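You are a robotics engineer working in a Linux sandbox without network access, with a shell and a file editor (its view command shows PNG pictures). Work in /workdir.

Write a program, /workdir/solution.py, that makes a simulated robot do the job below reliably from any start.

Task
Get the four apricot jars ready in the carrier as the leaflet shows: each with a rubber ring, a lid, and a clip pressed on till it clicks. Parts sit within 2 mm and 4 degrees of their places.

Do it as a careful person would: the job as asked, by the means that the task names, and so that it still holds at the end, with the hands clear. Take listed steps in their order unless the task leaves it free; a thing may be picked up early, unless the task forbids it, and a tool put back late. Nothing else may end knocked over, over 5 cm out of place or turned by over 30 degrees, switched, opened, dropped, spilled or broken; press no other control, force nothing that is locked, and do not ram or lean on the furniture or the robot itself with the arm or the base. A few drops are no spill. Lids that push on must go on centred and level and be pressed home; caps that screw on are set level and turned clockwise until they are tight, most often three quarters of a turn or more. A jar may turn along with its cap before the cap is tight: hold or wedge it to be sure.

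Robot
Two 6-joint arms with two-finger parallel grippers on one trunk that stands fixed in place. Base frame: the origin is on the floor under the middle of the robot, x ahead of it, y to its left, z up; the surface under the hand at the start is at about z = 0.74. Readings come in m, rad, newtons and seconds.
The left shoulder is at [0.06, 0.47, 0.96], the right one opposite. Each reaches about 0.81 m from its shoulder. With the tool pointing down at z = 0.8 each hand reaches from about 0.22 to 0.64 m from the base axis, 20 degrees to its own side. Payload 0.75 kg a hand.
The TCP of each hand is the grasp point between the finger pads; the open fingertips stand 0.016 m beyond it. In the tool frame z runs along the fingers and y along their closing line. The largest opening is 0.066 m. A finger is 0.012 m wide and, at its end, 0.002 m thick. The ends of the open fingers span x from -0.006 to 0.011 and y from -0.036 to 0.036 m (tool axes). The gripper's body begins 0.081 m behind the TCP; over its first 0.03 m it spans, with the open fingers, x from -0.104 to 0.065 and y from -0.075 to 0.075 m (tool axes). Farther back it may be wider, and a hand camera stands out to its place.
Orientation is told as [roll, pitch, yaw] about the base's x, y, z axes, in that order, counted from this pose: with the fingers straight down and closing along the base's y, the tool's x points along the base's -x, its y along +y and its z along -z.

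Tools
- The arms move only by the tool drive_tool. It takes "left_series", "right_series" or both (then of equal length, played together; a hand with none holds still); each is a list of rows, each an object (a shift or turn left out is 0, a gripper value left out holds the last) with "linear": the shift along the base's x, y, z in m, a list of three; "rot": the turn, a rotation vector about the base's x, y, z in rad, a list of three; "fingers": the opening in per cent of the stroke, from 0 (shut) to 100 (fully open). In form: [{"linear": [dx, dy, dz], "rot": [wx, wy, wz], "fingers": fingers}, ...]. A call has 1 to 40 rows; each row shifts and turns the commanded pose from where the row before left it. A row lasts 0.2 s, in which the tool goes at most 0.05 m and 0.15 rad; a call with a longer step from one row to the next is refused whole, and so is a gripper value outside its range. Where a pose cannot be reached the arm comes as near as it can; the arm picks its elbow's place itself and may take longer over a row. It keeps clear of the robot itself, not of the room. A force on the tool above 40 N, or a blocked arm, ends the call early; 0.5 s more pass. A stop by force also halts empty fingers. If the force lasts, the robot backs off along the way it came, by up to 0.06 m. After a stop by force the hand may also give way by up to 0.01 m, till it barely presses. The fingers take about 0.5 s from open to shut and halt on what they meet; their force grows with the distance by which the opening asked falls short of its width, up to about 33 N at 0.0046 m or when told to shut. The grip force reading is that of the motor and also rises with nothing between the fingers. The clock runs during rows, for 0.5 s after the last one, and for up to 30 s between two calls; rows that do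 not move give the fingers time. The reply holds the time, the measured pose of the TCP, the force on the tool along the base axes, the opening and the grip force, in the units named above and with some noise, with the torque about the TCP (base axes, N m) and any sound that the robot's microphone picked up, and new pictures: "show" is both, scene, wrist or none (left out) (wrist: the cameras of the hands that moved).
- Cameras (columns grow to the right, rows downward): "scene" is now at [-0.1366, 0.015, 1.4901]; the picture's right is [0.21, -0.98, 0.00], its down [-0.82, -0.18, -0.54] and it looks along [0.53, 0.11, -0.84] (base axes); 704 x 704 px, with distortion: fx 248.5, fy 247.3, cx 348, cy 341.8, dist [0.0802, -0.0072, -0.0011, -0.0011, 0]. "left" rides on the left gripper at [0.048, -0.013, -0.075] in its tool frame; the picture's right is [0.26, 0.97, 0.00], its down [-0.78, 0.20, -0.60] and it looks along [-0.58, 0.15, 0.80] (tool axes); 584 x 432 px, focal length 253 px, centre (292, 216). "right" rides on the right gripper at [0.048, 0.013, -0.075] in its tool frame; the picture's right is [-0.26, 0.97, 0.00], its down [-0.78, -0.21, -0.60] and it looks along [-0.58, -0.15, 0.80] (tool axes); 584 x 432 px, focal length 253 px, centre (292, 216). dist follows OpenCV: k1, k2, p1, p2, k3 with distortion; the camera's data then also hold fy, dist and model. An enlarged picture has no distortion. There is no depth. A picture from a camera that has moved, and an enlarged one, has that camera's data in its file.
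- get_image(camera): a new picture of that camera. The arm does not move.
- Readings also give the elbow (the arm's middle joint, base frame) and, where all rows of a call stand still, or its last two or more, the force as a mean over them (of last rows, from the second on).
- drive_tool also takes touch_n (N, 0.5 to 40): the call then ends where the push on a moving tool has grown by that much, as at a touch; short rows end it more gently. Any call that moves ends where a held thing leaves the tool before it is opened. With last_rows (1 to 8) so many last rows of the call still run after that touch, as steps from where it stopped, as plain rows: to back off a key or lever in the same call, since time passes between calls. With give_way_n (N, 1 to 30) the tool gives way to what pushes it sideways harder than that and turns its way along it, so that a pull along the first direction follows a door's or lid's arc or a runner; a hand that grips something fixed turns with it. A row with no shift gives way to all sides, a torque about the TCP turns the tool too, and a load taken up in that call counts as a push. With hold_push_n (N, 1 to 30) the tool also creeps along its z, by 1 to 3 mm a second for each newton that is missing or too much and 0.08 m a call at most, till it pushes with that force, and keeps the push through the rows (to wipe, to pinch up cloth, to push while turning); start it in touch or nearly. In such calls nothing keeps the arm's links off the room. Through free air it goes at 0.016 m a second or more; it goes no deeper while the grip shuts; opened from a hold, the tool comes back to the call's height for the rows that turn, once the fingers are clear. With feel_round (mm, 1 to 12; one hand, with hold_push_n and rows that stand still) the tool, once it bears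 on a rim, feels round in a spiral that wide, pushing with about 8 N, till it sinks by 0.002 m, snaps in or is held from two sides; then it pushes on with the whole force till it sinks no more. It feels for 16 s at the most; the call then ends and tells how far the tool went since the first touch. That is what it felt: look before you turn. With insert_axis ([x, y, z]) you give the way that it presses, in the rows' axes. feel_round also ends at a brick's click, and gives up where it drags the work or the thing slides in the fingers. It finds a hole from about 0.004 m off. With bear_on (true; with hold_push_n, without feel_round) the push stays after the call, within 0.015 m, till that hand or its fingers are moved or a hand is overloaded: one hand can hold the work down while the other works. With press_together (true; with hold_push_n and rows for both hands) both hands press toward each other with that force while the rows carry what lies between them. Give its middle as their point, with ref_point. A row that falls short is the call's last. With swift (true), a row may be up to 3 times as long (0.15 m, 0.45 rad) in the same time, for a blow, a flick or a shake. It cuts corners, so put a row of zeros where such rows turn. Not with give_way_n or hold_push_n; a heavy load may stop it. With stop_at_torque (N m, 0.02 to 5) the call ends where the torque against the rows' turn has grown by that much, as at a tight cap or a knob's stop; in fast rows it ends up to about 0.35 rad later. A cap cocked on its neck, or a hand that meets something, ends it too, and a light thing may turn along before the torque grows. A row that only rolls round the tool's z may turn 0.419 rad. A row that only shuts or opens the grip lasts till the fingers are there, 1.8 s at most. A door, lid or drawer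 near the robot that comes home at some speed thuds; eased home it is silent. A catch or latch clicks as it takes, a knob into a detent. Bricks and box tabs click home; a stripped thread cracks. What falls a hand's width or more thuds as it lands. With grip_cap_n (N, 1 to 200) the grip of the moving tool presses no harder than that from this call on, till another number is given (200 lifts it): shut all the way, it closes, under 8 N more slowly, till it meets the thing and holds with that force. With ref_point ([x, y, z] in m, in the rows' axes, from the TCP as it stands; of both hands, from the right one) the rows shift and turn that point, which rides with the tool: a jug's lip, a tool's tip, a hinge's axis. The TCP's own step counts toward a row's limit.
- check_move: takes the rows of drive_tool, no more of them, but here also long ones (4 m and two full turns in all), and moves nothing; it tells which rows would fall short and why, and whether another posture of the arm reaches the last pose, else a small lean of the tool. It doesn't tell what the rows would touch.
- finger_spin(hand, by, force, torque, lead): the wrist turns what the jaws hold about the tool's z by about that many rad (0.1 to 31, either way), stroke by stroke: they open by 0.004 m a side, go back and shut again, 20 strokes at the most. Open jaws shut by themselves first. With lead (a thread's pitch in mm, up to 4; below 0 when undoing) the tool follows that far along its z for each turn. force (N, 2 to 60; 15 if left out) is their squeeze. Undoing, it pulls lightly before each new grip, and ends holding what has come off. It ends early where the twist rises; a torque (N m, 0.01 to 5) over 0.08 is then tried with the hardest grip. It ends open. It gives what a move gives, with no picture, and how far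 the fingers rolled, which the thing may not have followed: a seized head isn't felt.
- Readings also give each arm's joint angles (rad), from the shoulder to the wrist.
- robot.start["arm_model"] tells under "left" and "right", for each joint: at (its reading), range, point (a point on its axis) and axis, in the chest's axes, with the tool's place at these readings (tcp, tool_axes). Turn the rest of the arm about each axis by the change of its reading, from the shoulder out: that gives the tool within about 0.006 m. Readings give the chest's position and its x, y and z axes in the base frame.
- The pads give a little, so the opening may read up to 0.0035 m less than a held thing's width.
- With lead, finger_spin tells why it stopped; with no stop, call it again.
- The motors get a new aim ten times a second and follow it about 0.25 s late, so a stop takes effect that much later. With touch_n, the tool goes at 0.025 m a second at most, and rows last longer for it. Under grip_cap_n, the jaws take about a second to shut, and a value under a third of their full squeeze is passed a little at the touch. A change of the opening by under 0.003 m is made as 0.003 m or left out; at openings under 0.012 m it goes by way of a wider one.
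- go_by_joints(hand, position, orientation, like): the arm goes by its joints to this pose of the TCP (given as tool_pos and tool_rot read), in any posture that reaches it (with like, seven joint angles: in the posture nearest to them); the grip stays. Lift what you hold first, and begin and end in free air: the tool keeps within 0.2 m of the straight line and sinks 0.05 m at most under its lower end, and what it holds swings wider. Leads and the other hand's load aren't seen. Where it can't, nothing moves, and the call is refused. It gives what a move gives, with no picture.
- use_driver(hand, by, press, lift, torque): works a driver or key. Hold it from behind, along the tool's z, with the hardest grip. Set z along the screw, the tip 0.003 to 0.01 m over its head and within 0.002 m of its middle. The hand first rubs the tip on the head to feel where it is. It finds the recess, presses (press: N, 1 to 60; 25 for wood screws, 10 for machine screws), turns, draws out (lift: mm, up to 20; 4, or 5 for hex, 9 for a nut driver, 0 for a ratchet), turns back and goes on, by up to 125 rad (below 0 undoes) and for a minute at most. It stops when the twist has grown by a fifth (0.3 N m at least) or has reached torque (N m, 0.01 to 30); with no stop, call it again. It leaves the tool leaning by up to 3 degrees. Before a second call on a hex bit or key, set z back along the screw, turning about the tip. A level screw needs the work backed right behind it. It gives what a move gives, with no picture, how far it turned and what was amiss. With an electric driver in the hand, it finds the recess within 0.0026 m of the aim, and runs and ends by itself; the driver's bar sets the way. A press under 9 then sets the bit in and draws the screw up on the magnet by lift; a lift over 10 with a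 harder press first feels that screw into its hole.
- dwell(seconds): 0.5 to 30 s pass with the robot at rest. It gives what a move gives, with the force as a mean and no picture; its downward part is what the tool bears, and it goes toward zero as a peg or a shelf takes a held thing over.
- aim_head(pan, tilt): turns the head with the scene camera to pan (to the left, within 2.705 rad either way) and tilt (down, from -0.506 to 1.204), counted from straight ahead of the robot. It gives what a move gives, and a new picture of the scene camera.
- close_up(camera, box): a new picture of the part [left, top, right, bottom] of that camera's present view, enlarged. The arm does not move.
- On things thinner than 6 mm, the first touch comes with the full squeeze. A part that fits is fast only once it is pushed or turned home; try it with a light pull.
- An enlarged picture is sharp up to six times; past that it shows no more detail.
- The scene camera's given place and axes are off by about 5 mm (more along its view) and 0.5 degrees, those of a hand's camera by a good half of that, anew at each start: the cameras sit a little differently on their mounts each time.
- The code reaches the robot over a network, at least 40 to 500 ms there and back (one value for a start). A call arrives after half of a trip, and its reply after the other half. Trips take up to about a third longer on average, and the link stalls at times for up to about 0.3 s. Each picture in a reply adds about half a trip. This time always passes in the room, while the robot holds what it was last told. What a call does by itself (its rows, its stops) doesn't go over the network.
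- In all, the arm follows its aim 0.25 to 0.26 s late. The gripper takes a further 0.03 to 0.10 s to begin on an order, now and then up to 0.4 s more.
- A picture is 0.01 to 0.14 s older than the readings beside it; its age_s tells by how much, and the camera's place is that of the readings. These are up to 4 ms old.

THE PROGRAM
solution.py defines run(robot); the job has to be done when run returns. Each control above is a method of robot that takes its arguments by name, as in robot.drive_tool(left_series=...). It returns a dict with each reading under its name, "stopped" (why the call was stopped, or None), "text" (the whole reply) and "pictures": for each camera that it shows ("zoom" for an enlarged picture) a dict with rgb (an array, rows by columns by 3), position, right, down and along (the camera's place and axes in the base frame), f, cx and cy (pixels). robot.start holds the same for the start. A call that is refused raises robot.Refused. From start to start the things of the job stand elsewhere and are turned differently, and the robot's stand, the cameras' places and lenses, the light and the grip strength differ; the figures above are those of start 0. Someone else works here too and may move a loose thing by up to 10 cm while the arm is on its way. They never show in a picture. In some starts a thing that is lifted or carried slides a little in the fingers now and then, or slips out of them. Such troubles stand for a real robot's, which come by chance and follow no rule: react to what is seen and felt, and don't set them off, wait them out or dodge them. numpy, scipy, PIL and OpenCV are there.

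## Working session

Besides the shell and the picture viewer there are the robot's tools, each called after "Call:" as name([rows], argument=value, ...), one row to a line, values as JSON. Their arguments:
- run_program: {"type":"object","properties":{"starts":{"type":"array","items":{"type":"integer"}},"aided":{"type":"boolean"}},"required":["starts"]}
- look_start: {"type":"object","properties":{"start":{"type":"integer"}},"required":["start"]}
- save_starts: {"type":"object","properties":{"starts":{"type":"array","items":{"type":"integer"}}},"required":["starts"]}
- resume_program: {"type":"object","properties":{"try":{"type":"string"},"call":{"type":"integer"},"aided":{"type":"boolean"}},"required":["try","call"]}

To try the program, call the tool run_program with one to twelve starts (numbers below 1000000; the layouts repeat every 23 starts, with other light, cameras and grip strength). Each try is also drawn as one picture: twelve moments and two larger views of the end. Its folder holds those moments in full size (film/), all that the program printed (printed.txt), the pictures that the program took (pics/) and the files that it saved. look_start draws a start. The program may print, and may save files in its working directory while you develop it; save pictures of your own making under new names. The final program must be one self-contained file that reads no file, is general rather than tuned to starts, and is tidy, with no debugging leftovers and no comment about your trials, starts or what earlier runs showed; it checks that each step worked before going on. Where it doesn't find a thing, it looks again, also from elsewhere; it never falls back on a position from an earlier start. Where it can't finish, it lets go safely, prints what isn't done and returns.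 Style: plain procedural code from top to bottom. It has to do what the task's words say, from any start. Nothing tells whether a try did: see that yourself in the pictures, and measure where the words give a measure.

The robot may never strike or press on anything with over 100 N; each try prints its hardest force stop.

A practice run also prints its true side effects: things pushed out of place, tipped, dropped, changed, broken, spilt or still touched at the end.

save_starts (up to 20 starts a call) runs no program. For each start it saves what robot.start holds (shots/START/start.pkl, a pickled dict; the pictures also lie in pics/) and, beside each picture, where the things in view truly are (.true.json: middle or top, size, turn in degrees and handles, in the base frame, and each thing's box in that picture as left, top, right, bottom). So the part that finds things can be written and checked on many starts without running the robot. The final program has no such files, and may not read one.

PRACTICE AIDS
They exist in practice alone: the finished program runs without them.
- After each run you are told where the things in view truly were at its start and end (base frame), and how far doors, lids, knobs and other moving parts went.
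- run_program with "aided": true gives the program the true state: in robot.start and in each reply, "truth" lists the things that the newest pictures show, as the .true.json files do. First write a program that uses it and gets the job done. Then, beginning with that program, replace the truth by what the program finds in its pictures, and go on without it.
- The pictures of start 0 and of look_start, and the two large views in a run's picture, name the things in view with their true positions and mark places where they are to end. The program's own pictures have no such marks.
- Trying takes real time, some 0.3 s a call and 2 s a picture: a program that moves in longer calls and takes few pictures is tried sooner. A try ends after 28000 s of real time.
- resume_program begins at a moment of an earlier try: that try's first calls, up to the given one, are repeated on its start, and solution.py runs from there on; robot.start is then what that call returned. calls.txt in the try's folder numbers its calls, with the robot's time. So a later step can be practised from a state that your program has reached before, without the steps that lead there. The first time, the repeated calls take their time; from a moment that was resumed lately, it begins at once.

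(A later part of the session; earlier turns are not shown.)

```bash
cd /workdir; cat src/h_plan.py src/e_shapes.py
```

```text
# ---------------------------------------------------------------- choosing grips
#
# A grip is the tool's pose in a part's frame. It comes in as many versions as the part has turns about its
# axis that change nothing. A part that no grip takes from where it lies to its seat goes by way of the table.

PAD = np.array([0.0035, 0, 0.009])
TIP_CORNERS = np.array([[FINGER[0, 1], 0, FINGER[0, 0]], [FINGER[0, 2], 0, FINGER[0, 0]]])
RING_WALL = np.array([0, -(RING_INNER + RING_OUTER) / 2, 0])
NARROW = 0.016
HOP_COST, HAUL_COST = 3.0, 5.0


def new_grip(tool, cost, opening=STROKE, seats=True):
    return {"tool": tool, "cost": cost, "opening": opening, "seats": seats}


def pad_grip(point, azimuth, tilt):
    return leaning(point, azimuth, tilt) @ shift(*-PAD)


def tip_grip(point, tilt, roll=0.0):
    """A grip with the lowest corner of the fingertips at the height of a point, and about over it."""
    tool = leaning(point, 0, tilt, roll)
    corners = carry(tool, TIP_CORNERS)
    low, lead = corners[corners[:, 2].argmin()], 0.6 * min(1, abs(tilt) / (30 * DEG))
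    return shift(point[0] - lead * low[0] - (1 - lead) * corners[:, 0].mean(), 0, point[2] - low[2]) @ tool


def clip_grip(point, tilt):
    """A grip with the pads across the clip's length, and with the fingertips short of its far rim."""
    tool, side = pad_grip(point, np.pi / 2, tilt), np.sign(np.sin(tilt))
    beyond = (side * carry(tool, TIP_CORNERS)[:, 1]).max() - CLIP_HALF_WIDTH + 0.0008
    return shift(0, -side * max(0, beyond) * (abs(np.sin(tilt)) > 0.4), 0) @ tool


ALL_ROUND = np.r_[-165:181:15, 38, 52, 128, 142, -38, -52, -128, -142] * DEG
LEANS = np.array([-38, -28, -15, 0, 12, 22, 30, 37, 43, 48, 53]) * DEG
GRIPS = {
    "jar": [new_grip(pad_grip(height * Z, 0, tilt), cost) for height, cost in ((0.06, 0), (0.045, 0.3), (0.026, 1))
            for tilt in ALL_ROUND],
    "ring": [new_grip(tip_grip(RING_WALL - (RING_HALF - 0.0003) * Z, tilt * np.cos(roll), roll), 0, NARROW)
             for tilt in LEANS for roll in (0, np.pi)],
    "lid": [new_grip(tip_grip(0.0025 * Z, tilt), 0) for tilt in LEANS],
    "clip": [new_grip(clip_grip(-0.006 * Z, tilt), 0) for tilt in ALL_ROUND]
    + [new_grip(clip_grip([x, 0, -0.010], side * tilt * DEG), 2.5, NARROW, False)
       for x in (-0.03, 0.03) for side in (-1, 1) for tilt in (75, 90, 105)],
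}
SPINS = {"jar": turns(24), "ring": turns(24), "lid": turns(24), "clip": turns(2)}

# How a part lies when it is put on the table in between.
STOPOVER_LIES = {"jar": np.vstack([turns(1), turns(12) @ ON_SIDE]), "ring": turns(1), "lid": turns(1), 
                 "clip": np.vstack([turns(18) @ ON_SIDE, turns(3, np.pi) @ UPSIDE_DOWN])}


def ring_over(height, forward):
    """A ring over its seat, with its wall at a height over the lip, and its far side dipped."""
    return shift(0, forward, JAR_HEIGHT - FLANGE_TOP + height) @ shift(*RING_WALL) @ spin(0, -8 * DEG) @ shift(*-RING_WALL)


# The poses, counted from its seat, by which each kind of part goes on.
WAYS_ON = {"jar": shift(0, 0, [0.032, 0.008, 0.001]),
           "ring": np.array([ring_over(0.016, 0.002), ring_over(0.008, 0.001), ring_over(0.003, -0.0003)]),
           "lid": shift(0, 0, [0.02, 0.009, 0.001]),
           "clip": shift(0, 0, [0.031, 0.013, 0.002])}


def levelled(kind, pose):
    """A round part's pose, turned about its axis until its x axis is level."""
    return pose if kind == "clip" or abs(pose[2, 2]) > 0.9999 else pose @ spin(2, np.arctan2(-pose[2, 0], pose[2, 1]))


def tool_costs(arm, relief, tools, opening, weight, overload=np.inf):
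    """What speaks against each tool pose: the arm's posture and load, the hand's lean and the want of room."""
    costs = np.full(len(tools), np.inf)
    at = np.flatnonzero((tools[:, 2, 2] < -0.25) & (np.abs(tools[:, 2, 1]) < 0.5))
    if len(at):
        q = joints_for(arm, tools[at])
        excess = shoulder_torque(arm["hand"], q, weight) - SHOULDER_LIMIT
        costs[at] = (posture_costs(q) + (1 + tools[at, 2, 2]) ** 2 * 3 + 8 * tools[at, 2, 1] ** 2
                     + np.where(joint_room(joints_for(arm, shift(0, 0, 0.035) @ tools[at])) > 0, 0, np.inf)
                     + np.where(excess > 0, overload + 3 * excess, 0))
        at = at[np.isfinite(costs[at])]
    if len(at):
        costs[at] += np.where(clearance(relief, tools[at], hand_body(opening)) > -0.0012, 0, [np.inf, 2.5, 0.6, 0]).sum(1)
    return costs


def grip_costs(s, relief, kind, pose, way=np.eye(4), overload=np.inf):
    """The cost of each version of each grip for each arm, on a part at a pose."""
    grips, model = GRIPS[kind], KINDS[kind]
    tools = (levelled(kind, pose) @ SPINS[kind] @ way)[None] @ np.array([grip["tool"] for grip in grips])[:, None]
    costs = np.full((len(HANDS), *tools.shape[:2]), np.inf)
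    for opening in {grip["opening"] for grip in grips}:
        same = [grip["opening"] == opening for grip in grips]
        for k, hand in enumerate(HANDS):
            some = tool_costs(s[hand], relief, tools[same].reshape(-1, 4, 4), opening, model["weight"], overload)
            costs[k, same] = some.reshape(-1, tools.shape[1])
    overhang = np.linalg.norm((carry(tools, PAD[None]) - carry(pose, model["centre"]))[..., 0, :2], axis=-1)
    return costs + 30 * model["weight"] * overhang + np.array([grip["cost"] for grip in grips])[:, None] / 2


def stopovers(s, relief, kind, held=None):
    """Poses on free parts of the table in which a part can be put down, or else just as it is held."""
    model, table = KINDS[kind], s["board"][2, 3] + TABLE
    patch = np.multiply.outer((0, 0.025, 0.045), spokes(16))
    spots = [spot for spot in s["spots"] if relief[cells_of(spot + patch)].max() < table + 0.001]
    lies = STOPOVER_LIES[kind] if held is None else np.vstack([STOPOVER_LIES[kind], turns(12) @ shift(*-held[:3, 3]) @ held])
    lies = lies @ shift(*-model["centre"])
    lies = shift(0, 0, -carry(lies, model["body"])[..., 2].min(1)) @ lies
    return [shift(*spot) @ lie for spot in spots[:6] for lie in lies]


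def plan_hop(s, things, pocket):
    """The first move of the cheapest way to bring one of some things of a kind to its seat; None if there is no way."""
    kind, relief = things[0]["kind"], relief_of(s, things[0] if len(things) == 1 else None)
    goals = [seat_pose(s, kind, pocket)]
    ends = grip_costs(s, relief, kind, goals[0], WAYS_ON[kind][-1]).min(2)[None]
    ends[..., [not grip["seats"] for grip in GRIPS[kind]]] = np.inf
    starts = np.array([grip_costs(s, relief_of(s, thing), kind, thing["pose"], overload=HAUL_COST) + thing["failed"]
                       for thing in things])
    onward = np.zeros(1)
    if things[0]["pocket"] is None and (starts.min(3) + ends).min() > HOP_COST + 1:
        goals += stopovers(s, relief, kind)
        ends = np.concatenate([ends, *[grip_costs(s, relief, kind, goal).min(2)[None] for goal in goals[1:]]])
        hops = (ends[:, None] + ends[None]).min((2, 3)) + HOP_COST
        onward = np.r_[0, np.full(len(goals) - 1, np.inf)]
        for _ in range(3):
            onward = np.minimum(onward, (hops + onward).min(1))
    totals = starts.min(3)[:, None] + ends + onward[:, None, None]
    thing, goal, hand, grip = np.unravel_index(totals.argmin(), totals.shape)
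    if np.isinf(totals.min()):
        return None
    version = starts[thing, hand, grip].argmin()
    tool = levelled(kind, things[thing]["pose"]) @ SPINS[kind][version] @ GRIPS[kind][grip]["tool"]
    return {"thing": things[thing], "arm": s[HANDS[hand]], "grip": GRIPS[kind][grip], "tool": tool, "goal": goals[goal],
            "pocket": pocket if goal == 0 else None, "choice": (hand, grip, version), "cost": totals.min()}

# ---------------------------------------------------------------- the shapes of things
#
# Each thing has a shape, for finding it in pictures, and a body: points all over it, for keeping clear of it.

CELL = 0.0015


def box_body(centre, half, step=CELL):
    """Points on the top of a box."""
    return centre + np.stack(grid(*[np.linspace(-h, h, int(2 * h / step) + 2) for h in half[:2]], [half[2]]), 1)


def round_body(profile):
    """Points on the surface that a profile of radii and heights sweeps out about the z axis."""
    rows = [np.linspace(a, b, int(np.hypot(*np.subtract(a, b)) / CELL) + 2) for a, b in zip(profile, profile[1:])]
    return np.vstack([radius * spokes(int(7 * radius / CELL) + 1) + height * Z for radius, height in np.vstack(rows)])


# The board's frame has its origin on the mat, under the middle of the carrier.
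TABLE = -0.0092
MAT_NEAR, MAT_FAR, MAT_SIDE, MAT_BORDER = -0.1068, 0.1363, 0.3717, 0.007
CARRIER_HALF, POCKET_FLOOR = 0.108, 0.008
POCKETS = [np.array([x, y, POCKET_FLOOR]) for x in (0.045, -0.045) for y in (-0.045, 0.045)]
POCKET_NAMES = ("far right", "far left", "near right", "near left")
POCKET_INNER, POCKET_OUTER, POCKET_DEPTH = 0.0321, 0.0351, 0.0215
BLOCK_HALF = np.array([0.0083, 0.0193, 0.0114])
BLOCKS = [np.array([x, y, BLOCK_HALF[2]]) for x, y in ((-0.085, 0.16), (-0.085, 0.235), (-0.085, 0.31), (-0.06, -0.165))]
RAIL_HALF = np.array([0.0295, 0.0038, 0.0046])
RAILS = [np.array([x, y + side, RAIL_HALF[2]])
         for x in (0.033, 0.105) for y in (-0.165, -0.24) for side in (-0.016, 0.016)]


def carrier_shape(eye):
    rim = np.vstack([circle_edge(POCKET_INNER, POCKET_DEPTH, LIGHTER), circle_edge(POCKET_OUTER, POCKET_DEPTH, -LIGHTER)])
    return np.vstack([rim + np.r_[pocket, np.zeros(8)] for pocket in POCKETS])


def board_shape(eye):
    corners = [(MAT_NEAR, -MAT_SIDE, 0), (MAT_NEAR, MAT_SIDE, 0), (MAT_FAR, MAT_SIDE, 0), (MAT_FAR, -MAT_SIDE, 0)]
    edges = [line_edge(a, b, out, WARMER, 0.007)
             for a, b, out in zip(corners, corners[1:] + corners[:1], (-X, Y, X, -Y))]
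    edges.append(carrier_shape(eye))
    for centres, half in ((BLOCKS, BLOCK_HALF), (RAILS, RAIL_HALF)):
        for centre in centres:
            edges += box_edges(centre, half, eye, COOLER)
    return np.vstack(edges)


def carrier_body():
    wall = round_body([(POCKET_INNER + CELL, POCKET_DEPTH), (POCKET_OUTER, POCKET_DEPTH)])
    return np.vstack([box_body(0, [CARRIER_HALF, CARRIER_HALF, POCKET_FLOOR]), *[wall + pocket for pocket in POCKETS]])


def board_body():
    mat_half = [(MAT_FAR - MAT_NEAR) / 2 + MAT_BORDER, MAT_SIDE + MAT_BORDER, 0]
    return np.vstack([box_body((MAT_NEAR + MAT_FAR) / 2 * X, mat_half),
                      *[box_body(block, BLOCK_HALF) for block in BLOCKS], *[box_body(rail, RAIL_HALF) for rail in RAILS]])


# The leaflet's frame has its origin in the middle of its lower edge, with z along the card.
LEAFLET_HALF_WIDTH, LEAFLET_HEIGHT, LEAFLET_LEAN = 0.211, 0.302, 30 * DEG
LEAFLET_CORNERS = np.array([[0, y * LEAFLET_HALF_WIDTH, z * LEAFLET_HEIGHT] for y, z in ((1, 0), (-1, 0), (-1, 1), (1, 1))])


def leaflet_shape(eye):
    return np.vstack([line_edge(LEAFLET_CORNERS[k - 1], LEAFLET_CORNERS[k], out, mix, 0.012)
                      for k, (out, mix) in enumerate(((Y, WARMER), (-Z, ANY), (-Y, WARMER), (Z, WARMER)))])


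def leaflet_body():
    return box_body(LEAFLET_HEIGHT / 2 * X, [LEAFLET_HEIGHT / 2, LEAFLET_HALF_WIDTH, 0])[:, ::-1]


# A jar's and a lid's frames lie in the middle of their feet, a ring's in its centre. A clip's frame
# lies in the valley of its back, with x along its length.
JAR_RADIUS, JAR_HEIGHT, FRUIT_RADIUS, FRUIT_BOTTOM, FRUIT_TOP = 0.029, 0.098, 0.027, 0.0042, 0.072
FLANGE_RADIUS, FLANGE_TOP, LIP_RADIUS, MOUTH_RADIUS = 0.0274, 0.088, 0.021, 0.0188
RING_INNER, RING_OUTER, RING_HALF = 0.0225, 0.0275, 0.0016
LID_RADIUS, LID_FOLD, LID_BRIM, LID_HEIGHT = 0.025, 0.0261, 0.0275, 0.0106
CLIP_HALF_WIDTH, CLIP_HALF_THICKNESS = 0.0061, 0.0004
CLIP_SIDE = np.array([[6.1, 0, 0], [11, 0, 8.4], [22.1, 0, 7.9], [30, 0, 2], [30, 0, -20.3], [26.8, 0, -21.8]]) / 1000
CLIP_LINE = np.vstack([CLIP_SIDE[::-1] * [-1, 1, 1], CLIP_SIDE])


def jar_shape(eye):
    above, below, near = eye[2] > JAR_HEIGHT, eye[2] < 0, facing(eye, JAR_RADIUS)
    return np.vstack([*flank_edges(eye, FRUIT_RADIUS, 0.008, 0.066, -WARMER), *flank_edges(eye, JAR_RADIUS, 0.008, 0.068, ANY),
                      circle_edge(FRUIT_RADIUS, FRUIT_BOTTOM, -WARMER, near != below),
                      circle_edge(FRUIT_RADIUS, FRUIT_BOTTOM, LIGHTER, near & below),
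                      circle_edge(FRUIT_RADIUS, FRUIT_TOP, -WARMER, near != (eye[2] > FRUIT_TOP)),
                      circle_edge(FLANGE_RADIUS, FLANGE_TOP, ANY, near | above),
                      circle_edge(LIP_RADIUS, JAR_HEIGHT, ANY, near | above), circle_edge(MOUTH_RADIUS, JAR_HEIGHT, ANY, above)])


def potted_jar_shape(eye):
    outline = jar_shape(eye)
    return outline[outline[:, 2] > POCKET_DEPTH + 0.008]


def ring_shape(eye):
    top = RING_HALF * np.sign(eye[2])
    return np.vstack([circle_edge(RING_OUTER, np.where(facing(eye, RING_OUTER), -top, top), -REDDER),
                      circle_edge(RING_INNER, np.where(facing(eye, RING_INNER), top, -top), REDDER)])


def lid_shape(eye):
    above, near = eye[2] > LID_HEIGHT / 2, facing(eye, LID_RADIUS)
    return np.vstack([circle_edge(LID_RADIUS, LID_HEIGHT, ANY, near | above), circle_edge(LID_FOLD, 0.0014, ANY, near & above),
                      circle_edge(LID_BRIM, 0.0, ANY, near | ~above)])


def clip_edges():
    """The edges of the clip's strip: both corners of both its rims, and the folds across it."""
    outs = np.cross(Y, unit(np.diff(CLIP_LINE, axis=0)))
    rims = [line_edge(start + offset, end + offset, out, ANY, 0.004)
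            for side in (-1, 1) for face in (-1, 1) for start, end, out in zip(CLIP_LINE, CLIP_LINE[1:], outs)
            for offset in [side * CLIP_HALF_WIDTH * Y + face * CLIP_HALF_THICKNESS * out]]
    folds = [line_edge(point - CLIP_HALF_WIDTH * Y, point + CLIP_HALF_WIDTH * Y, X + Z, ANY, 0.004) for point in CLIP_LINE]
    return np.vstack(rims + folds)


CLIP_EDGES = clip_edges()


def clip_shape(eye):
    """The strip's edges, but for those whose line of sight passes through the strip."""
    points, rays = CLIP_EDGES[:, None, :3], eye - CLIP_EDGES[:, None, :3]
    starts, spans = CLIP_LINE[:-1] - points, np.diff(CLIP_LINE, axis=0)
    crossing, on_ray, on_span = [a[..., 2] * b[..., 0] - a[..., 0] * b[..., 2] + 1e-12
                                 for a, b in ((rays, spans), (starts, spans), (starts, rays))]
    through = ((on_ray / crossing > 1e-4) & (np.abs(on_span / crossing - 0.5) < 0.5)
               & (np.abs(points[..., 1] + on_ray / crossing * rays[..., 1]) < CLIP_HALF_WIDTH))
    return np.c_[CLIP_EDGES[:, :10], ~through.any(1)]


def clip_body():
    line = np.vstack([np.linspace(a, b, int(np.linalg.norm(b - a) / CELL) + 2) for a, b in zip(CLIP_LINE, CLIP_LINE[1:])])
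    return np.vstack([line + y * Y for y in np.linspace(-CLIP_HALF_WIDTH, CLIP_HALF_WIDTH, 9)])


def turns(count, whole=2 * np.pi):
    return spin(2, np.arange(count) * whole / count)


ON_SIDE, UPSIDE_DOWN = spin(0, np.pi / 2), spin(0, np.pi)

# For each kind of part: its shape, body and centre, the ways in which it may lie about, its width in the
# fingers, its weight in newtons, the height of its seat over the pocket's floor and the parts that centre it.
KINDS = {
    "jar": {"shape": jar_shape, "least merit": 0.53, "centre": 0.049 * Z, "size": 0.06,
            "body": round_body([(0, 0), (JAR_RADIUS, 0), (JAR_RADIUS, 0.074), (FLANGE_RADIUS, FLANGE_TOP),
                                (LIP_RADIUS, FLANGE_TOP), (LIP_RADIUS, JAR_HEIGHT), (0, JAR_HEIGHT)]),
            "lies": [turns(1), turns(40) @ ON_SIDE],
            "width": 0.058, "weight": 2.8, "seat": 0.0, "bases": []},
    "ring": {"shape": ring_shape, "least merit": 0.58, "centre": 0 * Z, "size": 0.033,
             "body": round_body([(RING_INNER, RING_HALF), (RING_OUTER, RING_HALF), (RING_OUTER, -RING_HALF),
                                 (RING_INNER, -RING_HALF)]),
             "lies": [turns(1), turns(8) @ spin(0, 12 * DEG), turns(12) @ spin(0, 25 * DEG)],
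             "width": 0.005, "weight": 0.0, "seat": FLANGE_TOP + RING_HALF, "bases": ["jar"]},
    "lid": {"shape": lid_shape, "least merit": 0.66, "centre": 0.005 * Z, "size": 0.033,
            "body": round_body([(0, 0), (LID_BRIM, 0), (LID_RADIUS, LID_HEIGHT), (0, LID_HEIGHT)]),
            "lies": [turns(1), turns(8) @ spin(0, 11 * DEG), turns(12) @ spin(0, 20 * DEG), turns(1) @ UPSIDE_DOWN],
            "width": 0.053, "weight": 0.0, "seat": FLANGE_TOP + 0.004, "bases": ["jar"]},
    "clip": {"shape": clip_shape, "least merit": 0.55, "centre": -0.007 * Z, "size": 0.037, "body": clip_body(),
             "lies": [*[turns(36) @ spin(0, lean * DEG) for lean in (90, 72, 112)],
                      turns(18, np.pi), turns(18, np.pi) @ UPSIDE_DOWN],
             "width": 0.061, "weight": 0.0, "seat": 0.1035, "bases": ["jar", "lid"]},
}

# Sections of a finger in the tool's frame: z, the span in x, and the span in y counted from the pad.
FINGER = np.array([[15.5, -1.5, 9, 0, 2], [0, -6, 11, 0.5, 6], [-20, -13, 12.5, 3, 15], [-40, -22, 16, 5, 24],
                   [-55, -27, 28, 6, 27], [-75, -20, 20, 7, 27]]) / 1000


def finger_corners(opening):
    return [np.array([[x, side * (opening / 2 + y), z] for z, *spans in FINGER for x in spans[:2] for y in spans[2:]])
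            for side in (-1, 1)]


def prism(corners, half_width):
    """Points on the sides of a prism along y, from its corners in x and z (all in millimetres)."""
    rim = np.vstack([np.linspace(a, b, int(np.hypot(*np.subtract(a, b)) / 14) + 1, endpoint=False)
                     for a, b in zip(corners, corners[1:] + corners[:1])])
    return np.array([[x, y, z] for x, z in rim for y in np.linspace(-half_width, half_width, half_width // 8 + 1)]) / 1000


# The gripper's rail, its motor with the wrist, its bracket and its camera, each with some room to spare.
GRIPPER = np.vstack([prism([(-25, -70), (23, -70), (23, -106), (-25, -106)], 79),
                     prism([(-40, -83), (33, -83), (37, -130), (48, -200), (0, -250), (-48, -200), (-40, -130)], 36),
                     prism([(-40, -104), (-61, -104), (-97, -84), (-115, -115), (-68, -137)], 30),
                     prism([(35, -61), (65, -61), (69, -93), (35, -97)], 30)])


def hand_body(opening):
    heights = np.r_[0.0155:-0.01:-0.004, -0.016:-0.075:-0.009]
    spans = np.transpose([np.interp(-heights, -FINGER[:, 0], FINGER[:, k]) for k in range(1, 5)])
    return np.vstack([[[x, side * (opening / 2 + y), z] for z, span in zip(heights, spans) for side in (-1, 1)
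                       for x in np.linspace(*span[:2], 4) for y in span[2:]], GRIPPER])
```

```bash
cd /workdir; cat src/d_pictures.py; cat dev/devlog.py dev/full.py dev/y1.py dev/mk.sh dev/nt.sh
```

```text
# ---------------------------------------------------------------- pictures and outlines
#
# An outline is an array with a row for each edge point: place (0:3), direction of the edge (3:6), a
# direction across it (6:9), the mix of colours that grows that way (9: its number in MIXES, negative
# where it falls) and whether the point can be seen (10). A shape gives the outline for an eye's place.

ANY, LIGHTER, WARMER, REDDER, COOLER = range(5)
MIXES = np.array([[0, 0, 0], [1 / 3, 1 / 3, 1 / 3], [0.5, 0, -0.5], [0.5, -0.5, 0], [0, 0.5, 0.5]], np.float32)
DIRECTIONS = 16
UNSEEN_SCORE = 70
CLUTTER = 0.6


def stated_pose(picture):
    pose = shift(*picture["position"])
    pose[:3, :3] = Rotation.from_matrix(np.transpose([picture[k] for k in ("right", "down", "along")])).as_matrix()
    return pose


def new_view(picture, pose):
    rgb = np.asarray(picture["rgb"], np.float32)
    return {"pose": pose, "f": picture["f"], "centre": np.array([picture["cx"], picture["cy"]]),
            "dist": picture.get("dist"), "image": cv2.GaussianBlur(rgb, (0, 0), 0.7), "maps": {},
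            "size": np.array(rgb.shape[1::-1]), "hidden": np.zeros(rgb.shape[:2], np.uint8)}


def project(view, points):
    local = (points - view["pose"][:3, 3]) @ view["pose"][:3, :3]
    flat = local[..., :2] / np.maximum(local[..., 2:], 1e-3)
    if view["dist"] is not None:
        r2 = (flat ** 2).sum(-1, keepdims=True)
        flat = flat * (1 + view["dist"][0] * r2 + view["dist"][1] * r2 ** 2)
    return view["f"] * flat + view["centre"]


def point_at(view, pixel, height):
    """The point at a height that a pixel shows."""
    ray = view["pose"][:3, :3] @ np.r_[(pixel - view["centre"]) / view["f"], 1]
    return view["pose"][:3, 3] + ray * (height - view["pose"][2, 3]) / min(ray[2], -0.05)


def pixels_per_metre(view, point):
    return view["f"] / max(0.02, (point - view["pose"][:3, 3]) @ view["pose"][:3, 2])


def sample(image, pixels, smooth=cv2.INTER_LINEAR):
    """The image at a two-dimensional array of pixel places."""
    return cv2.remap(image, (pixels - 0.5).astype(np.float32), None, smooth, borderMode=cv2.BORDER_REPLICATE)


def hiding(view, bodies, margin=0.001):
    """The view with what some convex bodies cover marked as hidden."""
    hidden = view["hidden"].copy()
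    for points in bodies:
        hull = cv2.convexHull(np.clip(project(view, points), -9000, 9000).astype(np.int32))
        cv2.fillConvexPoly(hidden, hull, 1)
        cv2.polylines(hidden, [hull], True, 1, 1 + int(2 * margin * pixels_per_metre(view, points.mean(0))))
    return dict(view, hidden=hidden)


def cropped(view, point, radius):
    """The part of a wide view that shows what lies within a distance of a point."""
    half = int(1.3 * radius * pixels_per_metre(view, point)) + 10
    if 4 * half > view["size"].max():
        return view
    middle = np.clip(project(view, point), 0, view["size"]).astype(int)
    low, high = np.maximum(middle - half, 0), np.minimum(middle + half, view["size"])
    part = np.s_[low[1]:high[1], low[0]:high[0]]
    return dict(view, image=view["image"][part], hidden=view["hidden"][part], centre=view["centre"] - low,
                size=high - low, maps={})


def edge_rows(points, along, across, mix, seen=True):
    rows = np.empty((len(points), 11))
    rows[:, :3], rows[:, 3:6], rows[:, 6:9], rows[:, 9], rows[:, 10] = points, along, across, mix, seen
    return rows


def line_edge(start, end, across, mix, step, seen=True):
    start, end = np.array(start), np.array(end)
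    count = max(2, round(np.linalg.norm(end - start) / step))
    points = start + (np.arange(count)[:, None] + 0.5) / count * (end - start)
    return edge_rows(points, unit(end - start), across, mix, seen)


def spokes(count):
    angle = np.arange(count) * 2 * np.pi / count
    return np.c_[np.cos(angle), np.sin(angle), np.zeros(count)]


def circle_edge(radius, height, mix, seen=True):
    """A circle about the z axis; the mix grows outward."""
    out = spokes(40)
    return edge_rows(radius * out + np.multiply.outer(height, Z), out[:, [1, 0, 2]] * [-1, 1, 0], out, mix, seen)


def facing(eye, radius):
    """Which points of such a circle lie on the eye's side of its cylinder."""
    return spokes(40) @ eye > radius


def flank_edges(eye, radius, low, high, mix):
    """The two straight sides of a cylinder about the z axis; the mix grows outward."""
    toward, spread = np.arctan2(eye[1], eye[0]), np.arccos(radius / max(radius, np.hypot(*eye[:2])))
    outs = [np.array([np.cos(angle), np.sin(angle), 0]) for angle in (toward - spread, toward + spread)]
    return [line_edge(radius * out + low * Z, radius * out + high * Z, out, mix, 0.003, spread > 0) for out in outs]


def box_edges(centre, half, eye, mix):
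    """The silhouette of a box; the mix grows outward."""
    edges, axes = [], np.eye(3)
    for k, a, b in zip(*grid(range(3), (-1, 1), (-1, 1))):
        i, j = (k + 1) % 3, (k + 2) % 3
        middle = centre + a * half[i] * axes[i] + b * half[j] * axes[j]
        reach = (half[k] - 0.002) * axes[k]
        if ((eye - middle)[i] * a > 0) != ((eye - middle)[j] * b > 0):
            edges.append(line_edge(middle - reach, middle + reach, a * axes[i] + b * axes[j], mix, 0.005))
    return edges


def outline_in(view, shape, pose, most=10000):
    """A shape's outline in its own frame, as the view sees it at a pose."""
    outline = shape((inv(pose) @ view["pose"])[:3, 3])
    outline = outline[outline[:, 10] > 0]
    return outline[np.linspace(0, len(outline) - 1, min(most, len(outline))).astype(int)]


def trace(view, outline, pose):
    """Pixel places of an outline at a pose, and the pixel directions in which its mixes grow."""
    local = inv(view["pose"]) @ pose
    points = carry(local, outline[:, :3])
    flat = points[..., :2] / np.maximum(points[..., 2:], 1e-3)
    along, across = [way[..., :2] - flat * way[..., 2:]
                     for k in (3, 6) for way in [outline[:, k:k + 3] @ np.swapaxes(local[..., :3, :3], -1, -2)]]
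    sense = (along[..., 0] * across[..., 1] > along[..., 1] * across[..., 0]) == (outline[:, 9] >= 0)
    return view["f"] * flat + view["centre"], np.arctan2(along[..., 1], along[..., 0]) + np.pi * (sense - 0.5)


def match_edges(view, outline, pose, reach):
    """For each outline point that the view shows, the best picture edge within reach (pixels) across it.

    Gives the rows that have one, their pixel normals, how far the edges lie along these, and how many rows show.
    """
    at, angle = trace(view, outline, pose)
    pixel = np.clip(at, 0, view["size"] - 1).astype(int)
    index = np.flatnonzero(((at > 3) & (at < view["size"] - 3)).all(1) & (view["hidden"][pixel[:, 1], pixel[:, 0]] == 0))
    normal, offsets = np.c_[np.cos(angle), np.sin(angle)][index], np.arange(-reach - 1, reach + 1.01, 0.5)
    if not len(index):
        return index, normal, np.zeros(0), 0
    line = at[index, None] + offsets[:, None] * normal[:, None]
    side = 1.2 * normal[:, None, ::-1] * [-1, 1]
    profile = sum(sample(view["image"], line + k * side, cv2.INTER_CUBIC) for k in (-1, 0, 1)) / 3
    slope = (profile[:, 2:] - profile[:, :-2]) / (profile.mean(1, keepdims=True) + 10)
    mix = np.abs(outline[index, 9:10]).astype(int)
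    strength = np.where(mix == ANY, 0.8 * np.sqrt((slope ** 2).mean(2)), (slope * MIXES[mix]).sum(2))
    before, middle, after = strength[:, :-2], strength[:, 1:-1], strength[:, 2:]
    peak = (middle >= before) & (middle > after) & (middle > 0.02)
    score = np.sqrt(np.abs(middle)) * peak * np.exp(-0.5 * (offsets[2:-2] / reach) ** 2)
    best = np.arange(len(index)), score.argmax(1)
    fine = 0.25 * (before - after)[best] / np.minimum((before - 2 * middle + after)[best], -1e-9)
    good = score[best] > 0
    return index[good], normal[good], (offsets[2:-2][best[1]] + fine)[good], len(index)


def fit_pose(views, shape, pose, spread, reaches, prior=None):
    """Fits a shape's pose to the edges in the views.

    `spread` is how far the pose may be from `prior` (shift and turn, along the outer axes). Gives the
    pose, its information matrix, and the share and the number of edge points that lie on an edge.
    """
    prior = pose if prior is None else prior
    hold = np.diag(1 / np.square(spread))
    for reach in reaches:
        misses, slopes, shown = [], [], 0
        for view in views:
            outline = outline_in(view, shape, pose)
            index, normal, offset, count = match_edges(view, outline, pose, reach)
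            points, shown = carry(pose, outline[index, :3]), shown + count
            moves = project(view, points + 1e-5 * np.eye(3)[:, None]) - project(view, points)
            pull = (moves * normal).sum(2).T / 1e-5
            misses.append(-offset)
            slopes.append(np.c_[pull, np.cross(points - pose[:3, 3], pull)])
        miss, slope, step = np.concatenate(misses), np.vstack(slopes), np.zeros(6)
        for width in np.maximum(0.7, 0.7 * reach * 0.8 ** np.arange(6)):
            weight = 2 / (1 + ((miss + slope @ step) / width) ** 2) ** 2
            information = slope.T @ (weight[:, None] * slope)
            step = -np.linalg.solve(information + hold, slope.T @ (weight * miss) + hold @ gap(prior, pose))
        pose = nudged(pose, step)
    hits = int((np.abs(miss + slope @ step) < 0.9).sum())
    return pose, information, hits / max(shown, 1), hits


def edge_maps(view, mixes, cell):
    """How clear an edge lies near each cell of pixels (0 to 255), for each mix and direction."""
    key = (cell, *mixes)
    if key not in view["maps"]:
        soft = cv2.GaussianBlur(np.log(view["image"] + 10), (0, 0), 0.6)
        maps = []
        for mix in mixes:
            size = angle = 0
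            for plane in (cv2.split(soft) if mix == ANY else [soft @ (MIXES[mix] * 1.5)]):
                slope, way = cv2.cartToPolar(*[cv2.Sobel(plane, cv2.CV_32F, *d, scale=1 / 8) for d in ((1, 0), (0, 1))])
                size, angle = np.maximum(size, slope), np.where(slope > size, way, angle)
            strength = np.clip((size - 0.01) * (255 / 0.04), 0, 255).astype(np.uint8)
            period = DIRECTIONS // 2 if mix == ANY else DIRECTIONS
            sector = (angle * (DIRECTIONS / 2 / np.pi)).astype(np.uint8) % period
            near = [cv2.dilate(strength * (sector == k), np.ones((cell * 2 - 1,) * 2, np.uint8))
                    [cell // 2::cell, cell // 2::cell].copy() for k in range(period)]
            clutter = CLUTTER * np.mean(near, 0) * (mix == ANY)
            maps += [cv2.subtract(np.maximum(near[k % period], near[(k - 1) % period]), clutter.astype(np.uint8))
                     for k in range(DIRECTIONS)]
        view["maps"][key] = np.array(maps)
    return view["maps"][key]


def mixes_of(outline):
    return np.unique(np.abs(outline[:, 9])).astype(int)


def map_places(view, outline, poses, mixes, cell):
    """Where an outline's points fall in the edge maps: layer, row and column."""
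    at, angle = trace(view, outline, poses)
    column, row = np.moveaxis(np.floor(at / cell).astype(int), -1, 0)
    sector = np.rint(angle * (DIRECTIONS / 2 / np.pi)).astype(int) % DIRECTIONS
    return DIRECTIONS * np.searchsorted(mixes, np.abs(outline[:, 9])) + sector, row, column


def score_poses(view, outline, poses, cell):
    """How well an outline lies on the picture's edges (0 to 1) at each of many poses."""
    mixes, scores = mixes_of(outline), []
    maps, hidden = edge_maps(view, mixes, cell), view["hidden"][cell // 2::cell, cell // 2::cell]
    for part in np.array_split(poses, 1 + len(poses) * len(outline) // 30000):
        layer, row, column = map_places(view, outline, part, mixes, cell)
        inside = row.clip(0, maps.shape[1] - 1), column.clip(0, maps.shape[2] - 1)
        seen = (inside[0] == row) & (inside[1] == column) & (hidden[inside] == 0)
        scores.append(np.where(seen, maps[layer, *inside], UNSEEN_SCORE).mean(1) / 255)
    return np.concatenate(scores)


def search_pose(view, shape, pose, pivot, spread, cells, count=500, most=70):
    """The pose nearby that suits the picture best, by ever finer clouds of trial poses that turn about a pivot."""
    outline, chance = outline_in(view, shape, pose, most), np.random.default_rng(0)
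    best = np.zeros((1, 6))
    for cell in cells:
        steps = best[chance.integers(len(best), size=count)] + chance.normal(size=(count, 6)) * spread * cell / cells[0]
        steps[:len(best)] = best
        poses = shift(*(pivot + steps[:, :3]).T)
        poses[:, :3, :3] = Rotation.from_rotvec(steps[:, 3:]).as_matrix()
        poses = poses @ shift(*-pivot) @ pose
        order = np.argsort(-score_poses(view, outline, poses, cell), kind="stable")
        best = steps[order[:12]]
    return poses[order[0]]


def zoom_box(view, points):
    """The part of a view, of the view's own shape, that just holds some points."""
    pixels = project(view, points)
    half = view["size"] / 2 * np.clip((np.ptp(pixels, axis=0) / view["size"]).max(), 1 / 6, 1)
    middle = np.clip((pixels.min(0) + pixels.max(0)) / 2, half, view["size"] - half)
    return np.clip(np.r_[middle - half, middle + half], 0, np.tile(view["size"], 2)).tolist()


def around(point, radius):
    return point + radius * np.vstack([np.eye(3), -np.eye(3)])


def scene_view(s, points):
    """An enlarged picture from the scene camera that holds some points."""
    picture = command(s, "close_up", camera="scene", box=zoom_box(s["scene"], points))["pictures"]["zoom"]
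    return new_view(picture, s["scene"]["pose"])


def stitched_view(s, points):
    """A row of enlarged pictures from the scene camera that holds some points, joined into one view."""
    pixels = np.clip(project(s["scene"], points), 1, s["scene"]["size"] - 1)
    (left, top), (width, side) = pixels.min(0), np.ptp(pixels, axis=0)
    pictures = [command(s, "close_up", camera="scene", box=[float(v) for v in (x, top, x + side, top + side)])["pictures"]["zoom"]
                for x in np.linspace(left, left + width - side, int(width / (0.97 * side)) + 1)]
    f = pictures[0]["f"]
    firsts, lasts = [np.array([(k * np.array(p["rgb"].shape[1::-1]) - [p["cx"], p["cy"]]) * f / p["f"] for p in pictures])
                     for k in (0, 1)]
    low, high = np.array([firsts[0, 0], firsts[:, 1].max()]) + 2, np.array([lasts[-1, 0], lasts[:, 1].min()]) - 2
    canvas = np.zeros((*(high - low)[::-1].astype(int), 3), np.uint8)
    for picture, first in zip(pictures, firsts):
        scale = f / picture["f"]
        cv2.warpAffine(np.asarray(picture["rgb"], np.uint8), np.c_[scale * np.eye(2), first - low + (scale - 1) / 2],
                       canvas.shape[1::-1], canvas, cv2.INTER_CUBIC, cv2.BORDER_TRANSPARENT)
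    return new_view({"rgb": canvas, "f": f, "cx": -low[0], "cy": -low[1]}, s["scene"]["pose"])


def hand_view(s, arm, points=None):
    """A picture from a hand's camera, enlarged to hold some points if they are given."""
    hand = arm["hand"]
    if points is None:
        picture = command(s, "get_image", camera=hand)["pictures"][hand]
    else:
        box = zoom_box(dict(arm["lens"], pose=tool_now(arm) @ mount(arm)), points)
        picture = command(s, "close_up", camera=hand, box=box)["pictures"]["zoom"]
    arm["q"] = solve_joints(hand, stated_pose(picture) @ inv(arm["mount"]))
    view = dict(new_view(picture, tool_now(arm) @ mount(arm)), q=arm["q"], tool=tool_now(arm))
    return hiding(view, [carry(view["tool"], finger) for finger in finger_corners(arm["opening"])])

# ================================================================ development only
import pickle, time, os, sys, traceback, resource
np.set_printoptions(precision=4, suppress=True, linewidth=170)
LOG = []; VIEWS = []; DEV = {"n": 0, "t0": time.time()}
def note(*a, quiet=False):
    if not quiet: print("[%d]" % DEV["n"], *a, file=NOTES, flush=True)
NOTES = open("notes.txt", "w")
_print = print
def print(*a, **k):
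    if "file" in k: _print(*a, **k)
    else: _print("[%d] PRINT" % DEV["n"], *a, file=NOTES, flush=True)
_command = command
def command(s, name, **kw):
    r = _command(s, name, **kw); DEV["n"] += 1
    d = {k: v for k, v in r.items() if k != "pictures"}
    d.update(call=name, kw=kw, n=DEV["n"], aim={h: np.array(s[h].get("aim", np.zeros(6))) for h in HANDS}, q={h: s[h]["q"].copy() for h in HANDS},
             load={h: s[h]["load"] and s[h]["load"].get("kind") for h in HANDS}, npics=len(r.get("pictures") or {}), lost={h: s[h].get("lost") for h in HANDS})
    LOG.append(d)
    if r.get("truth"): s["truth"] = r["truth"]; d.pop("truth")
    d.pop("text"); DEV["s"] = s
    if r.get("stopped"): note("STOPPED", r["stopped"])
    for line in r["text"].split("\n"):
        if "reach" in line or "heard" in line: note("TEXT", line)
    return r
_new_view = new_view
def new_view(picture, pose):
    v = _new_view(picture, pose); v["call"] = DEV["n"]; VIEWS.append({k: v[k] for k in ("pose", "f", "centre", "call")}); return v
def strip(x):
    if isinstance(x, dict): return {k: strip(v) for k, v in x.items() if k not in ("robot", "image", "maps")}
    if isinstance(x, list): return [strip(v) for v in x]
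    return x
def snapshot(s, name=None):
    light = lambda v: {k: x for k, x in v.items() if k not in ("image", "maps", "hidden")}
    c = {k: v for k, v in s.items() if k not in ("robot", "ground")}; c["scene"] = light(s["scene"])
    for h in HANDS: c[h] = dict(s[h], lens=light(s[h]["lens"]))
    pickle.dump(c, open(name or "state_%d.pkl" % DEV["n"], "wb"))
def finish():
    pickle.dump(LOG, open("log.pkl", "wb"))
    pickle.dump(VIEWS, open("views.pkl", "wb")); pickle.dump(SHOTS, open("shots.pkl", "wb"))
    _print("calls", DEV["n"], "pictures", sum(d["npics"] for d in LOG), "real %.0f s" % (time.time() - DEV["t0"]), "cpu %.0f s" % time.process_time(), "rss %.0f MB" % (resource.getrusage(resource.RUSAGE_SELF).ru_maxrss / 1024))
def restore(robot, path):
    s = pickle.load(open(path, "rb")); s["robot"] = robot; return s
real_run = run
def run(robot):
    try: experiment(robot)
    except Exception: _print(traceback.format_exc()[-900:])
    finally: finish()
def resume(robot, path):
    s = restore(robot, path); take_readings(s, robot.start); s["truth"] = robot.start.get("truth"); lay_ground(s)
    DEV["n"] = int(path.split("_")[-1][:-4])
    return s
NAMES = {"jar": "apricot", "ring": "ring", "lid": "lid", "clip": "clip"}
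def mm(v): return "(" + " ".join("%.1f" % (1000 * x) for x in v) + ")"
def where(s, thing):
    p = inv(s["board"]) @ thing["pose"]; c = carry(p, KINDS[thing["kind"]]["centre"])[0] * 1000
    return "@%.0f,%.0f,%.0f t%.0f" % (*c, np.arccos(np.clip(p[2, 2], -1, 1)) / DEG)
def truths(s):
    T = s.get("truth") or []
    T = T["things"] if isinstance(T, dict) else T
    for t in T:
        if "carrier" in t["name"]: DEV["origin"] = np.array(t["centre"]) - [0, 0, 0.015]
    return T
def nearest_true(s, kind, place):
    T = [t for t in truths(s) if NAMES[kind] in t["name"]]
    if not T or "origin" not in DEV: return None, None
    t = min(T, key=lambda t: np.linalg.norm(np.array(t["centre"]) - DEV["origin"] - place))
    return t, np.array(t["centre"]) - DEV["origin"] - place
TRUE_CENTRE = {"jar": 0.049, "ring": 0, "lid": 0.0052, "clip": -0.0066}
def vs(s, thing):
    p = inv(s["board"]) @ thing["pose"]
    t, e = nearest_true(s, thing["kind"], carry(p, TRUE_CENTRE[thing["kind"]] * Z)[0])
    if t is None or np.linalg.norm(e) > 0.04: return "err ?"
    return "err " + mm(-e) + " tilt %.0f/%.0f" % (np.arccos(np.clip(p[2, 2], -1, 1)) / DEG, t["tilt"])
def true_seat(s, kind, pocket):
    t, e = nearest_true(s, kind, POCKETS[pocket] + (KINDS[kind]["seat"] + TRUE_CENTRE[kind]) * Z)
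    return "?" if t is None or np.linalg.norm(e) > 0.05 else mm(e) + " tilt %.0f yaw %.0f" % (t["tilt"], t["yaw"])
SHOTS = []
def shot(view, kind, pose):
    SHOTS.append(dict(n=view["call"], kind=kind, pose=pose.copy(), cam=view["pose"], tool=view.get("tool"), hidden=np.packbits(view["hidden"]), size=view["size"],
                      board=DEV["s"]["board"], truth=truths(DEV["s"]), origin=DEV.get("origin"), q=view.get("q")))
    return ""
def last(arm):
    d = [d for d in LOG if "time_s" in d][-1]; h = arm["hand"]
    return "F %s open %.1f" % (np.round(d[h + "_wrist_force"]), d[h + "_opening"] * 1000)
def err(arm, T): return np.round(gap(T, tool_now(arm)) * 1000, 1)
def fresh(top, before):
    new = DEV.get(("seen", id(top))) != top["pocket"] or apart(before, top["pose"]) > 0.0006
    DEV["seen", id(top)] = top["pocket"]; return new
def seat_note(s, top, pocket):
    jar = seated(s, "jar", pocket)
    return "%s tw %.1f jar %s TRUE %s jar %s" % (mm((top["pose"] - seat_pose(s, top["kind"], pocket))[:2, 3]), off_seat(s, top)[3] / DEG, mm((jar["pose"] - seat_pose(s, "jar", pocket))[:2, 3]), true_seat(s, top["kind"], pocket), true_seat(s, "jar", pocket).split(" tilt")[0])
def whole(s):
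    work(s)
    _print("LEFT:", shortcomings(s), "mends", sum(s["mends"].values()), "tries", sum(s["tries"].values()))
def experiment(robot):
    try: real_run(robot)
    finally: s = DEV["s"]; _print("LEFT:", shortcomings(s), "mends", sum(s["mends"].values()), "tries", sum(s["tries"].values()))
#!/bin/bash
cd /workdir; cat src/[a-z]_*.py dev/devlog.py "${@/#/dev/}" > solution.py; python3 -m py_compile solution.py && rm -rf __pycache__
#!/bin/bash
# nt.sh run from to
awk -v a=${2:-0} -v b=${3:-99999} '{ if (match($0,/^\[[0-9]+\]/)) n=substr($0,2,RLENGTH-2)+0; if (n>=a && n<=b) print }' /workdir/runs/$1/notes.txt | grep -v "snapshot\|PRINT Trying again: stopped\|\] shut\|at goal" | sed 's/the force on the tool passed its limit at/F/; s/(the readings are from after the stop)//; s/; the commanded pose is now the measured one//' | cut -c1-${W:-150}
```

```bash
cd /workdir; W=170 bash dev/nt.sh 036_start43 255 470
```

```text
[266] see jar 0.74 moved (-0.5 -0.3 -0.3) err (-0.5 -0.4 -0.3) tilt 0/0 
[266] inspect jar (0.6 0.3) 0.0 TRUE (-0.0 0.0 0.0) tilt 0 yaw -155
[270] SEAT jar 2 0.63 (-0.2 -0.4) tw 0.0 jar (-0.2 -0.4) TRUE (-0.0 0.0 0.0) tilt 0 yaw -155 jar (-0.0 0.0 0.0)
[272] see jar 0.69 moved (0.4 0.3 0.4) err (-0.4 0.1 0.2) tilt 0/0 
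[272] PLAN jar 3 @75,200,49 t0 left 13 20 tilt 30 cost 0.1 seat
[275] hover jar 0.60/0.60 moved (-0.4 0.4 -0.2) err (-0.8 0.5 0.0) tilt 0/0 
[281] STOPPED stopped in row 7 (left hand): F 40 N 
[282] PRINT Setback: stopped in row 7 (left hand): F 40 N 
[296] see jar 0.81 moved (-2.1 0.1 -1.3) err (-0.9 -0.4 -0.2) tilt 0/0 
[296] PLAN jar 3 @72,201,49 t0 left 9 8 tilt 30 cost 0.1 seat
[299] hover jar 0.80/0.80 moved (0.1 0.1 -0.1) err (-0.7 -0.3 -0.3) tilt 0/0 
[309] STOPPED stopped in row 4 (left hand): F 40 N 
[310] PRINT Setback: stopped in row 4 (left hand): F 40 N 
[325] see jar 0.73 moved (3.4 -0.7 -0.7) err (-0.3 -0.0 -0.0) tilt 0/0 
[325] PLAN jar 3 @76,200,49 t0 left 28 0 tilt 38 cost 0.3 seat
[328] hover jar 0.84/0.85 moved (0.4 -0.0 -0.0) err (0.1 -0.0 -0.1) tilt 0/0 
[337] STOPPED stopped in row 5 (left hand): F 40 N 
[338] PRINT Setback: stopped in row 5 (left hand): F 40 N 
[353] see jar 0.67 moved (-1.4 -0.1 -0.6) err (-0.3 -0.2 0.3) tilt 0/0 
[353] PLAN jar 3 @75,200,49 t0 left 24 19 tilt 38 cost 0.3 seat
[356] hover jar 0.53/0.54 moved (-0.6 0.4 -0.3) err (-0.9 0.2 0.0) tilt 0/0 
[361] STOPPED stopped in row 6 (left hand): F 40 N 
[362] PRINT Setback: stopped in row 6 (left hand): F 40 N 
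[376] see jar 0.70 moved (0.4 -0.6 -0.8) err (-0.5 -0.3 0.2) tilt 0/0 
[376] PLAN jar 3 @75,200,49 t0 left 45 1 tilt 30 cost 0.4 seat
[379] hover jar 0.59/0.59 moved (-0.3 0.2 -0.1) err (-0.8 -0.2 0.1) tilt 0/0 
[387] landed 5 (-0.6 -0.2 0.8)
[390] STOPPED stopped in row 4 (left hand): F 40 N 
[391] PRINT Setback: stopped in row 4 (left hand): F 40 N 
[405] see jar 0.76 moved (4.4 -1.7 -0.9) err (-0.3 -0.8 0.2) tilt 0/0 
[405] PLAN jar 3 @79,198,49 t0 left 41 9 tilt 30 cost 0.4 seat
[409] hover jar 0.80/0.80 moved (0.1 0.1 -0.4) err (-0.3 -0.8 -0.2) tilt 0/0 
[417] landed 6 (-0.2 0.7 -1.1)
[420] STOPPED stopped in row 4 (left hand): F 40 N 
[421] PRINT Setback: stopped in row 4 (left hand): F 40 N 
[433] gone jar @79,198,50 t0 0.40350963914977755
[433] found jar @81,195,48 t0 0.6
[435] see jar 0.69 moved (-0.8 0.3 0.6) err (-0.4 -0.2 -0.0) tilt 0/0 
[435] PLAN jar 3 @81,195,49 t0 left 13 21 tilt 30 cost 0.1 seat
[438] hover jar 0.62/0.62 moved (0.1 0.4 0.0) err (-0.3 0.2 -0.0) tilt 0/0 
[447] STOPPED stopped in row 4 (left hand): F 40 N 
[448] PRINT Setback: stopped in row 4 (left hand): F 40 N 
[460] gone jar @81,195,50 t0 0.25729939034437305
[460] found jar @87,191,48 t0 0.58
[462] see jar 0.73 moved (-0.8 -0.1 0.8) err (-0.7 -0.5 -0.2) tilt 0/0 
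[462] PLAN jar 3 @86,191,49 t0 left 9 11 tilt 30 cost 0.2 seat
[465] hover jar 0.84/0.84 moved (0.1 0.3 0.3) err (-0.6 -0.2 0.1) tilt 0/0 
```

```bash
cd /workdir; cat dev/calls.py; python3 dev/calls.py 036_start43 274 284; python3 dev/calls.py 036_start43 300 311; W=170 bash dev/nt.sh 036_start43 465 490
```

```text
import sys, pickle, numpy as np
exec(open('/workdir/dev/lib.py').read())
np.set_printoptions(precision=3, suppress=True, linewidth=200)
L = pickle.load(open('/workdir/runs/%s/log.pkl' % sys.argv[1], 'rb'))
a, b = int(sys.argv[2]), int(sys.argv[3])
for d in L:
    if a <= d['n'] <= b:
        kw = d['kw']; h = 'left' if 'left_series' in kw or kw.get('hand') == 'left' or kw.get('camera') == 'left' else 'right'
        if d['call'] not in ('drive_tool', 'go_by_joints'):
            print(d['n'], d['call'], kw.get('camera', '')); continue
        rows = kw.get(h + '_series', [])
        fing = [round(r['fingers']) for r in rows if 'fingers' in r]
        print(d['n'], h[0], len(rows), fing or '', 'pos', np.array(d[h + '_tool_pos']), 'q', d['q'][h], 'aim-q', np.round((d['aim'][h] - d['q'][h]) * 1000).astype(int), 'F', np.round(d[h + '_wrist_force']).astype(int), 'op %.1f' % (1000 * d[h + '_opening']), 'STOP' if d['stopped'] else '', d.get('heard') or '')
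274 l 5  pos [0.617 0.132 0.877] q [-0.447  0.862  0.934 -0.421  0.897  0.737] aim-q [  1 -38 -47   8  48 -17] F [ 2 -1 -1] op 66.1  
275 close_up left
276 l 4  pos [0.617 0.132 0.879] q [-0.447  0.861  0.927 -0.419  0.908  0.738] aim-q [  0 -19 -12  -3  -6   0] F [ 1 -2  0] op 66.1  
277 l 7  pos [0.617 0.132 0.824] q [-0.45   0.934  0.972 -0.449  0.8    0.785] aim-q [  2 -91 -63  31 109 -50] F [ 6 -2 -1] op 66.1  
278 l 7  pos [0.618 0.132 0.826] q [-0.45   0.932  0.97  -0.445  0.799  0.78 ] aim-q [  1 -21 -14  -4   4   4] F [ 5 -3  0] op 66.1  
279 l 2 [0] pos [0.618 0.132 0.826] q [-0.45   0.932  0.971 -0.445  0.799  0.778] aim-q [  0 -21 -16  -3   5   5] F [1 0 0] op 56.8  
280 l 6  pos [0.618 0.132 0.848] q [-0.45   0.9    0.956 -0.428  0.841  0.754] aim-q [  0  10  -1 -20 -37  29] F [-2  1 -5] op 56.8  
281 l 16  pos [0.589 0.128 0.829] q [-0.489  0.88   1.03  -0.365  0.862  0.632] aim-q [ 39 -10 -95 -70 -15 123] F [-3  3 -2] op 56.8 STOP 
282 l 0  pos [0.59  0.129 0.831] q [-0.484  0.88   1.023 -0.37   0.869  0.637] aim-q [-5  0  7  5 -7 -5] F [-6  4 -4] op 56.8  
283 l 2 [0] pos [0.59  0.128 0.831] q [-0.485  0.88   1.023 -0.37   0.869  0.635] aim-q [ -3 -28 -13  -1  -5  -2] F [-4  3 -3] op 56.8  
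284 l 5  pos [0.59  0.128 0.848] q [-0.483  0.864  0.995 -0.363  0.92   0.625] aim-q [ -5 -12  15  -8 -56   8] F [ 3 -2 -5] op 56.8  
300 l 4  pos [0.613 0.138 0.871] q [-0.442  0.839  0.994 -0.428  0.866 -2.381] aim-q [  1 -22  -9  -5   1   0] F [ 4 -2  0] op 66.1  
301 l 7  pos [0.611 0.138 0.873] q [-0.442  0.833  1.002 -0.433  0.869 -2.382] aim-q [  0 -16 -21   1   2  -1] F [-6  3 -2] op 66.1  
302 l 7  pos [0.612 0.138 0.873] q [-0.443  0.834  0.997 -0.429  0.867 -2.389] aim-q [  0 -18 -17  -3   5   5] F [ 2 -1  1] op 66.1  
303 l 7  pos [0.614 0.137 0.822] q [-0.445  0.913  1.021 -0.464  0.771 -2.328] aim-q [  2 -96 -45  33 102 -58] F [ 7 -3 -1] op 66.1  
304 l 7  pos [0.612 0.138 0.819] q [-0.445  0.91   1.035 -0.464  0.768 -2.332] aim-q [  0 -22 -18  -4   2   3] F [ 2  1 -2] op 66.1  
305 l 7  pos [0.613 0.136 0.824] q [-0.445  0.906  1.031 -0.473  0.768 -2.32 ] aim-q [  0 -20 -10   5   0 -10] F [ 6 -1 -1] op 66.1  
306 l 7  pos [0.613 0.138 0.821] q [-0.445  0.909  1.03  -0.463  0.771 -2.332] aim-q [  0 -25 -10  -6  -3   3] F [-3  2 -1] op 66.1  
307 l 2 [0] pos [0.613 0.138 0.822] q [-0.445  0.91   1.029 -0.463  0.771 -2.332] aim-q [ -1 -25  -7  -3  -4  -1] F [ 3 -2  0] op 57.1  
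308 l 6  pos [0.614 0.137 0.844] q [-0.445  0.879  1.009 -0.442  0.817 -2.367] aim-q [  0   6  12 -24 -50  34] F [ 2 -1 -3] op 57.1  
309 l 16  pos [0.589 0.15  0.826] q [-0.443  0.857  1.088 -0.428  0.865 -2.384] aim-q [ -2 -12 -90 -23 -49  24] F [-9  4 -2] op 57.1 STOP 
310 l 0  pos [0.589 0.149 0.826] q [-0.442  0.857  1.086 -0.431  0.866 -2.382] aim-q [ 0  0  1  3 -2 -2] F [-1  0 -4] op 57.1  
311 l 2 [0] pos [0.589 0.149 0.826] q [-0.442  0.857  1.086 -0.431  0.866 -2.382] aim-q [  0 -30 -12  -3  -3  -1] F [-2  0 -4] op 57.1  
[465] hover jar 0.84/0.84 moved (0.1 0.3 0.3) err (-0.6 -0.2 0.1) tilt 0/0 
[473] hauled 4 (4.3 6.2 7.5 7.5) (-0.7 -0.4 -2.4 1.3 2.1 3.2) F [ 3. -1. -4.] open 57.1
[478] hold jar 0.65 (0.6 -0.3 1.4 0.9 4.4 0.5) err (-0.0 0.3 -0.4) tilt 1/1 
[487] landed 5 (-0.6 -0.0 -1.1)
```

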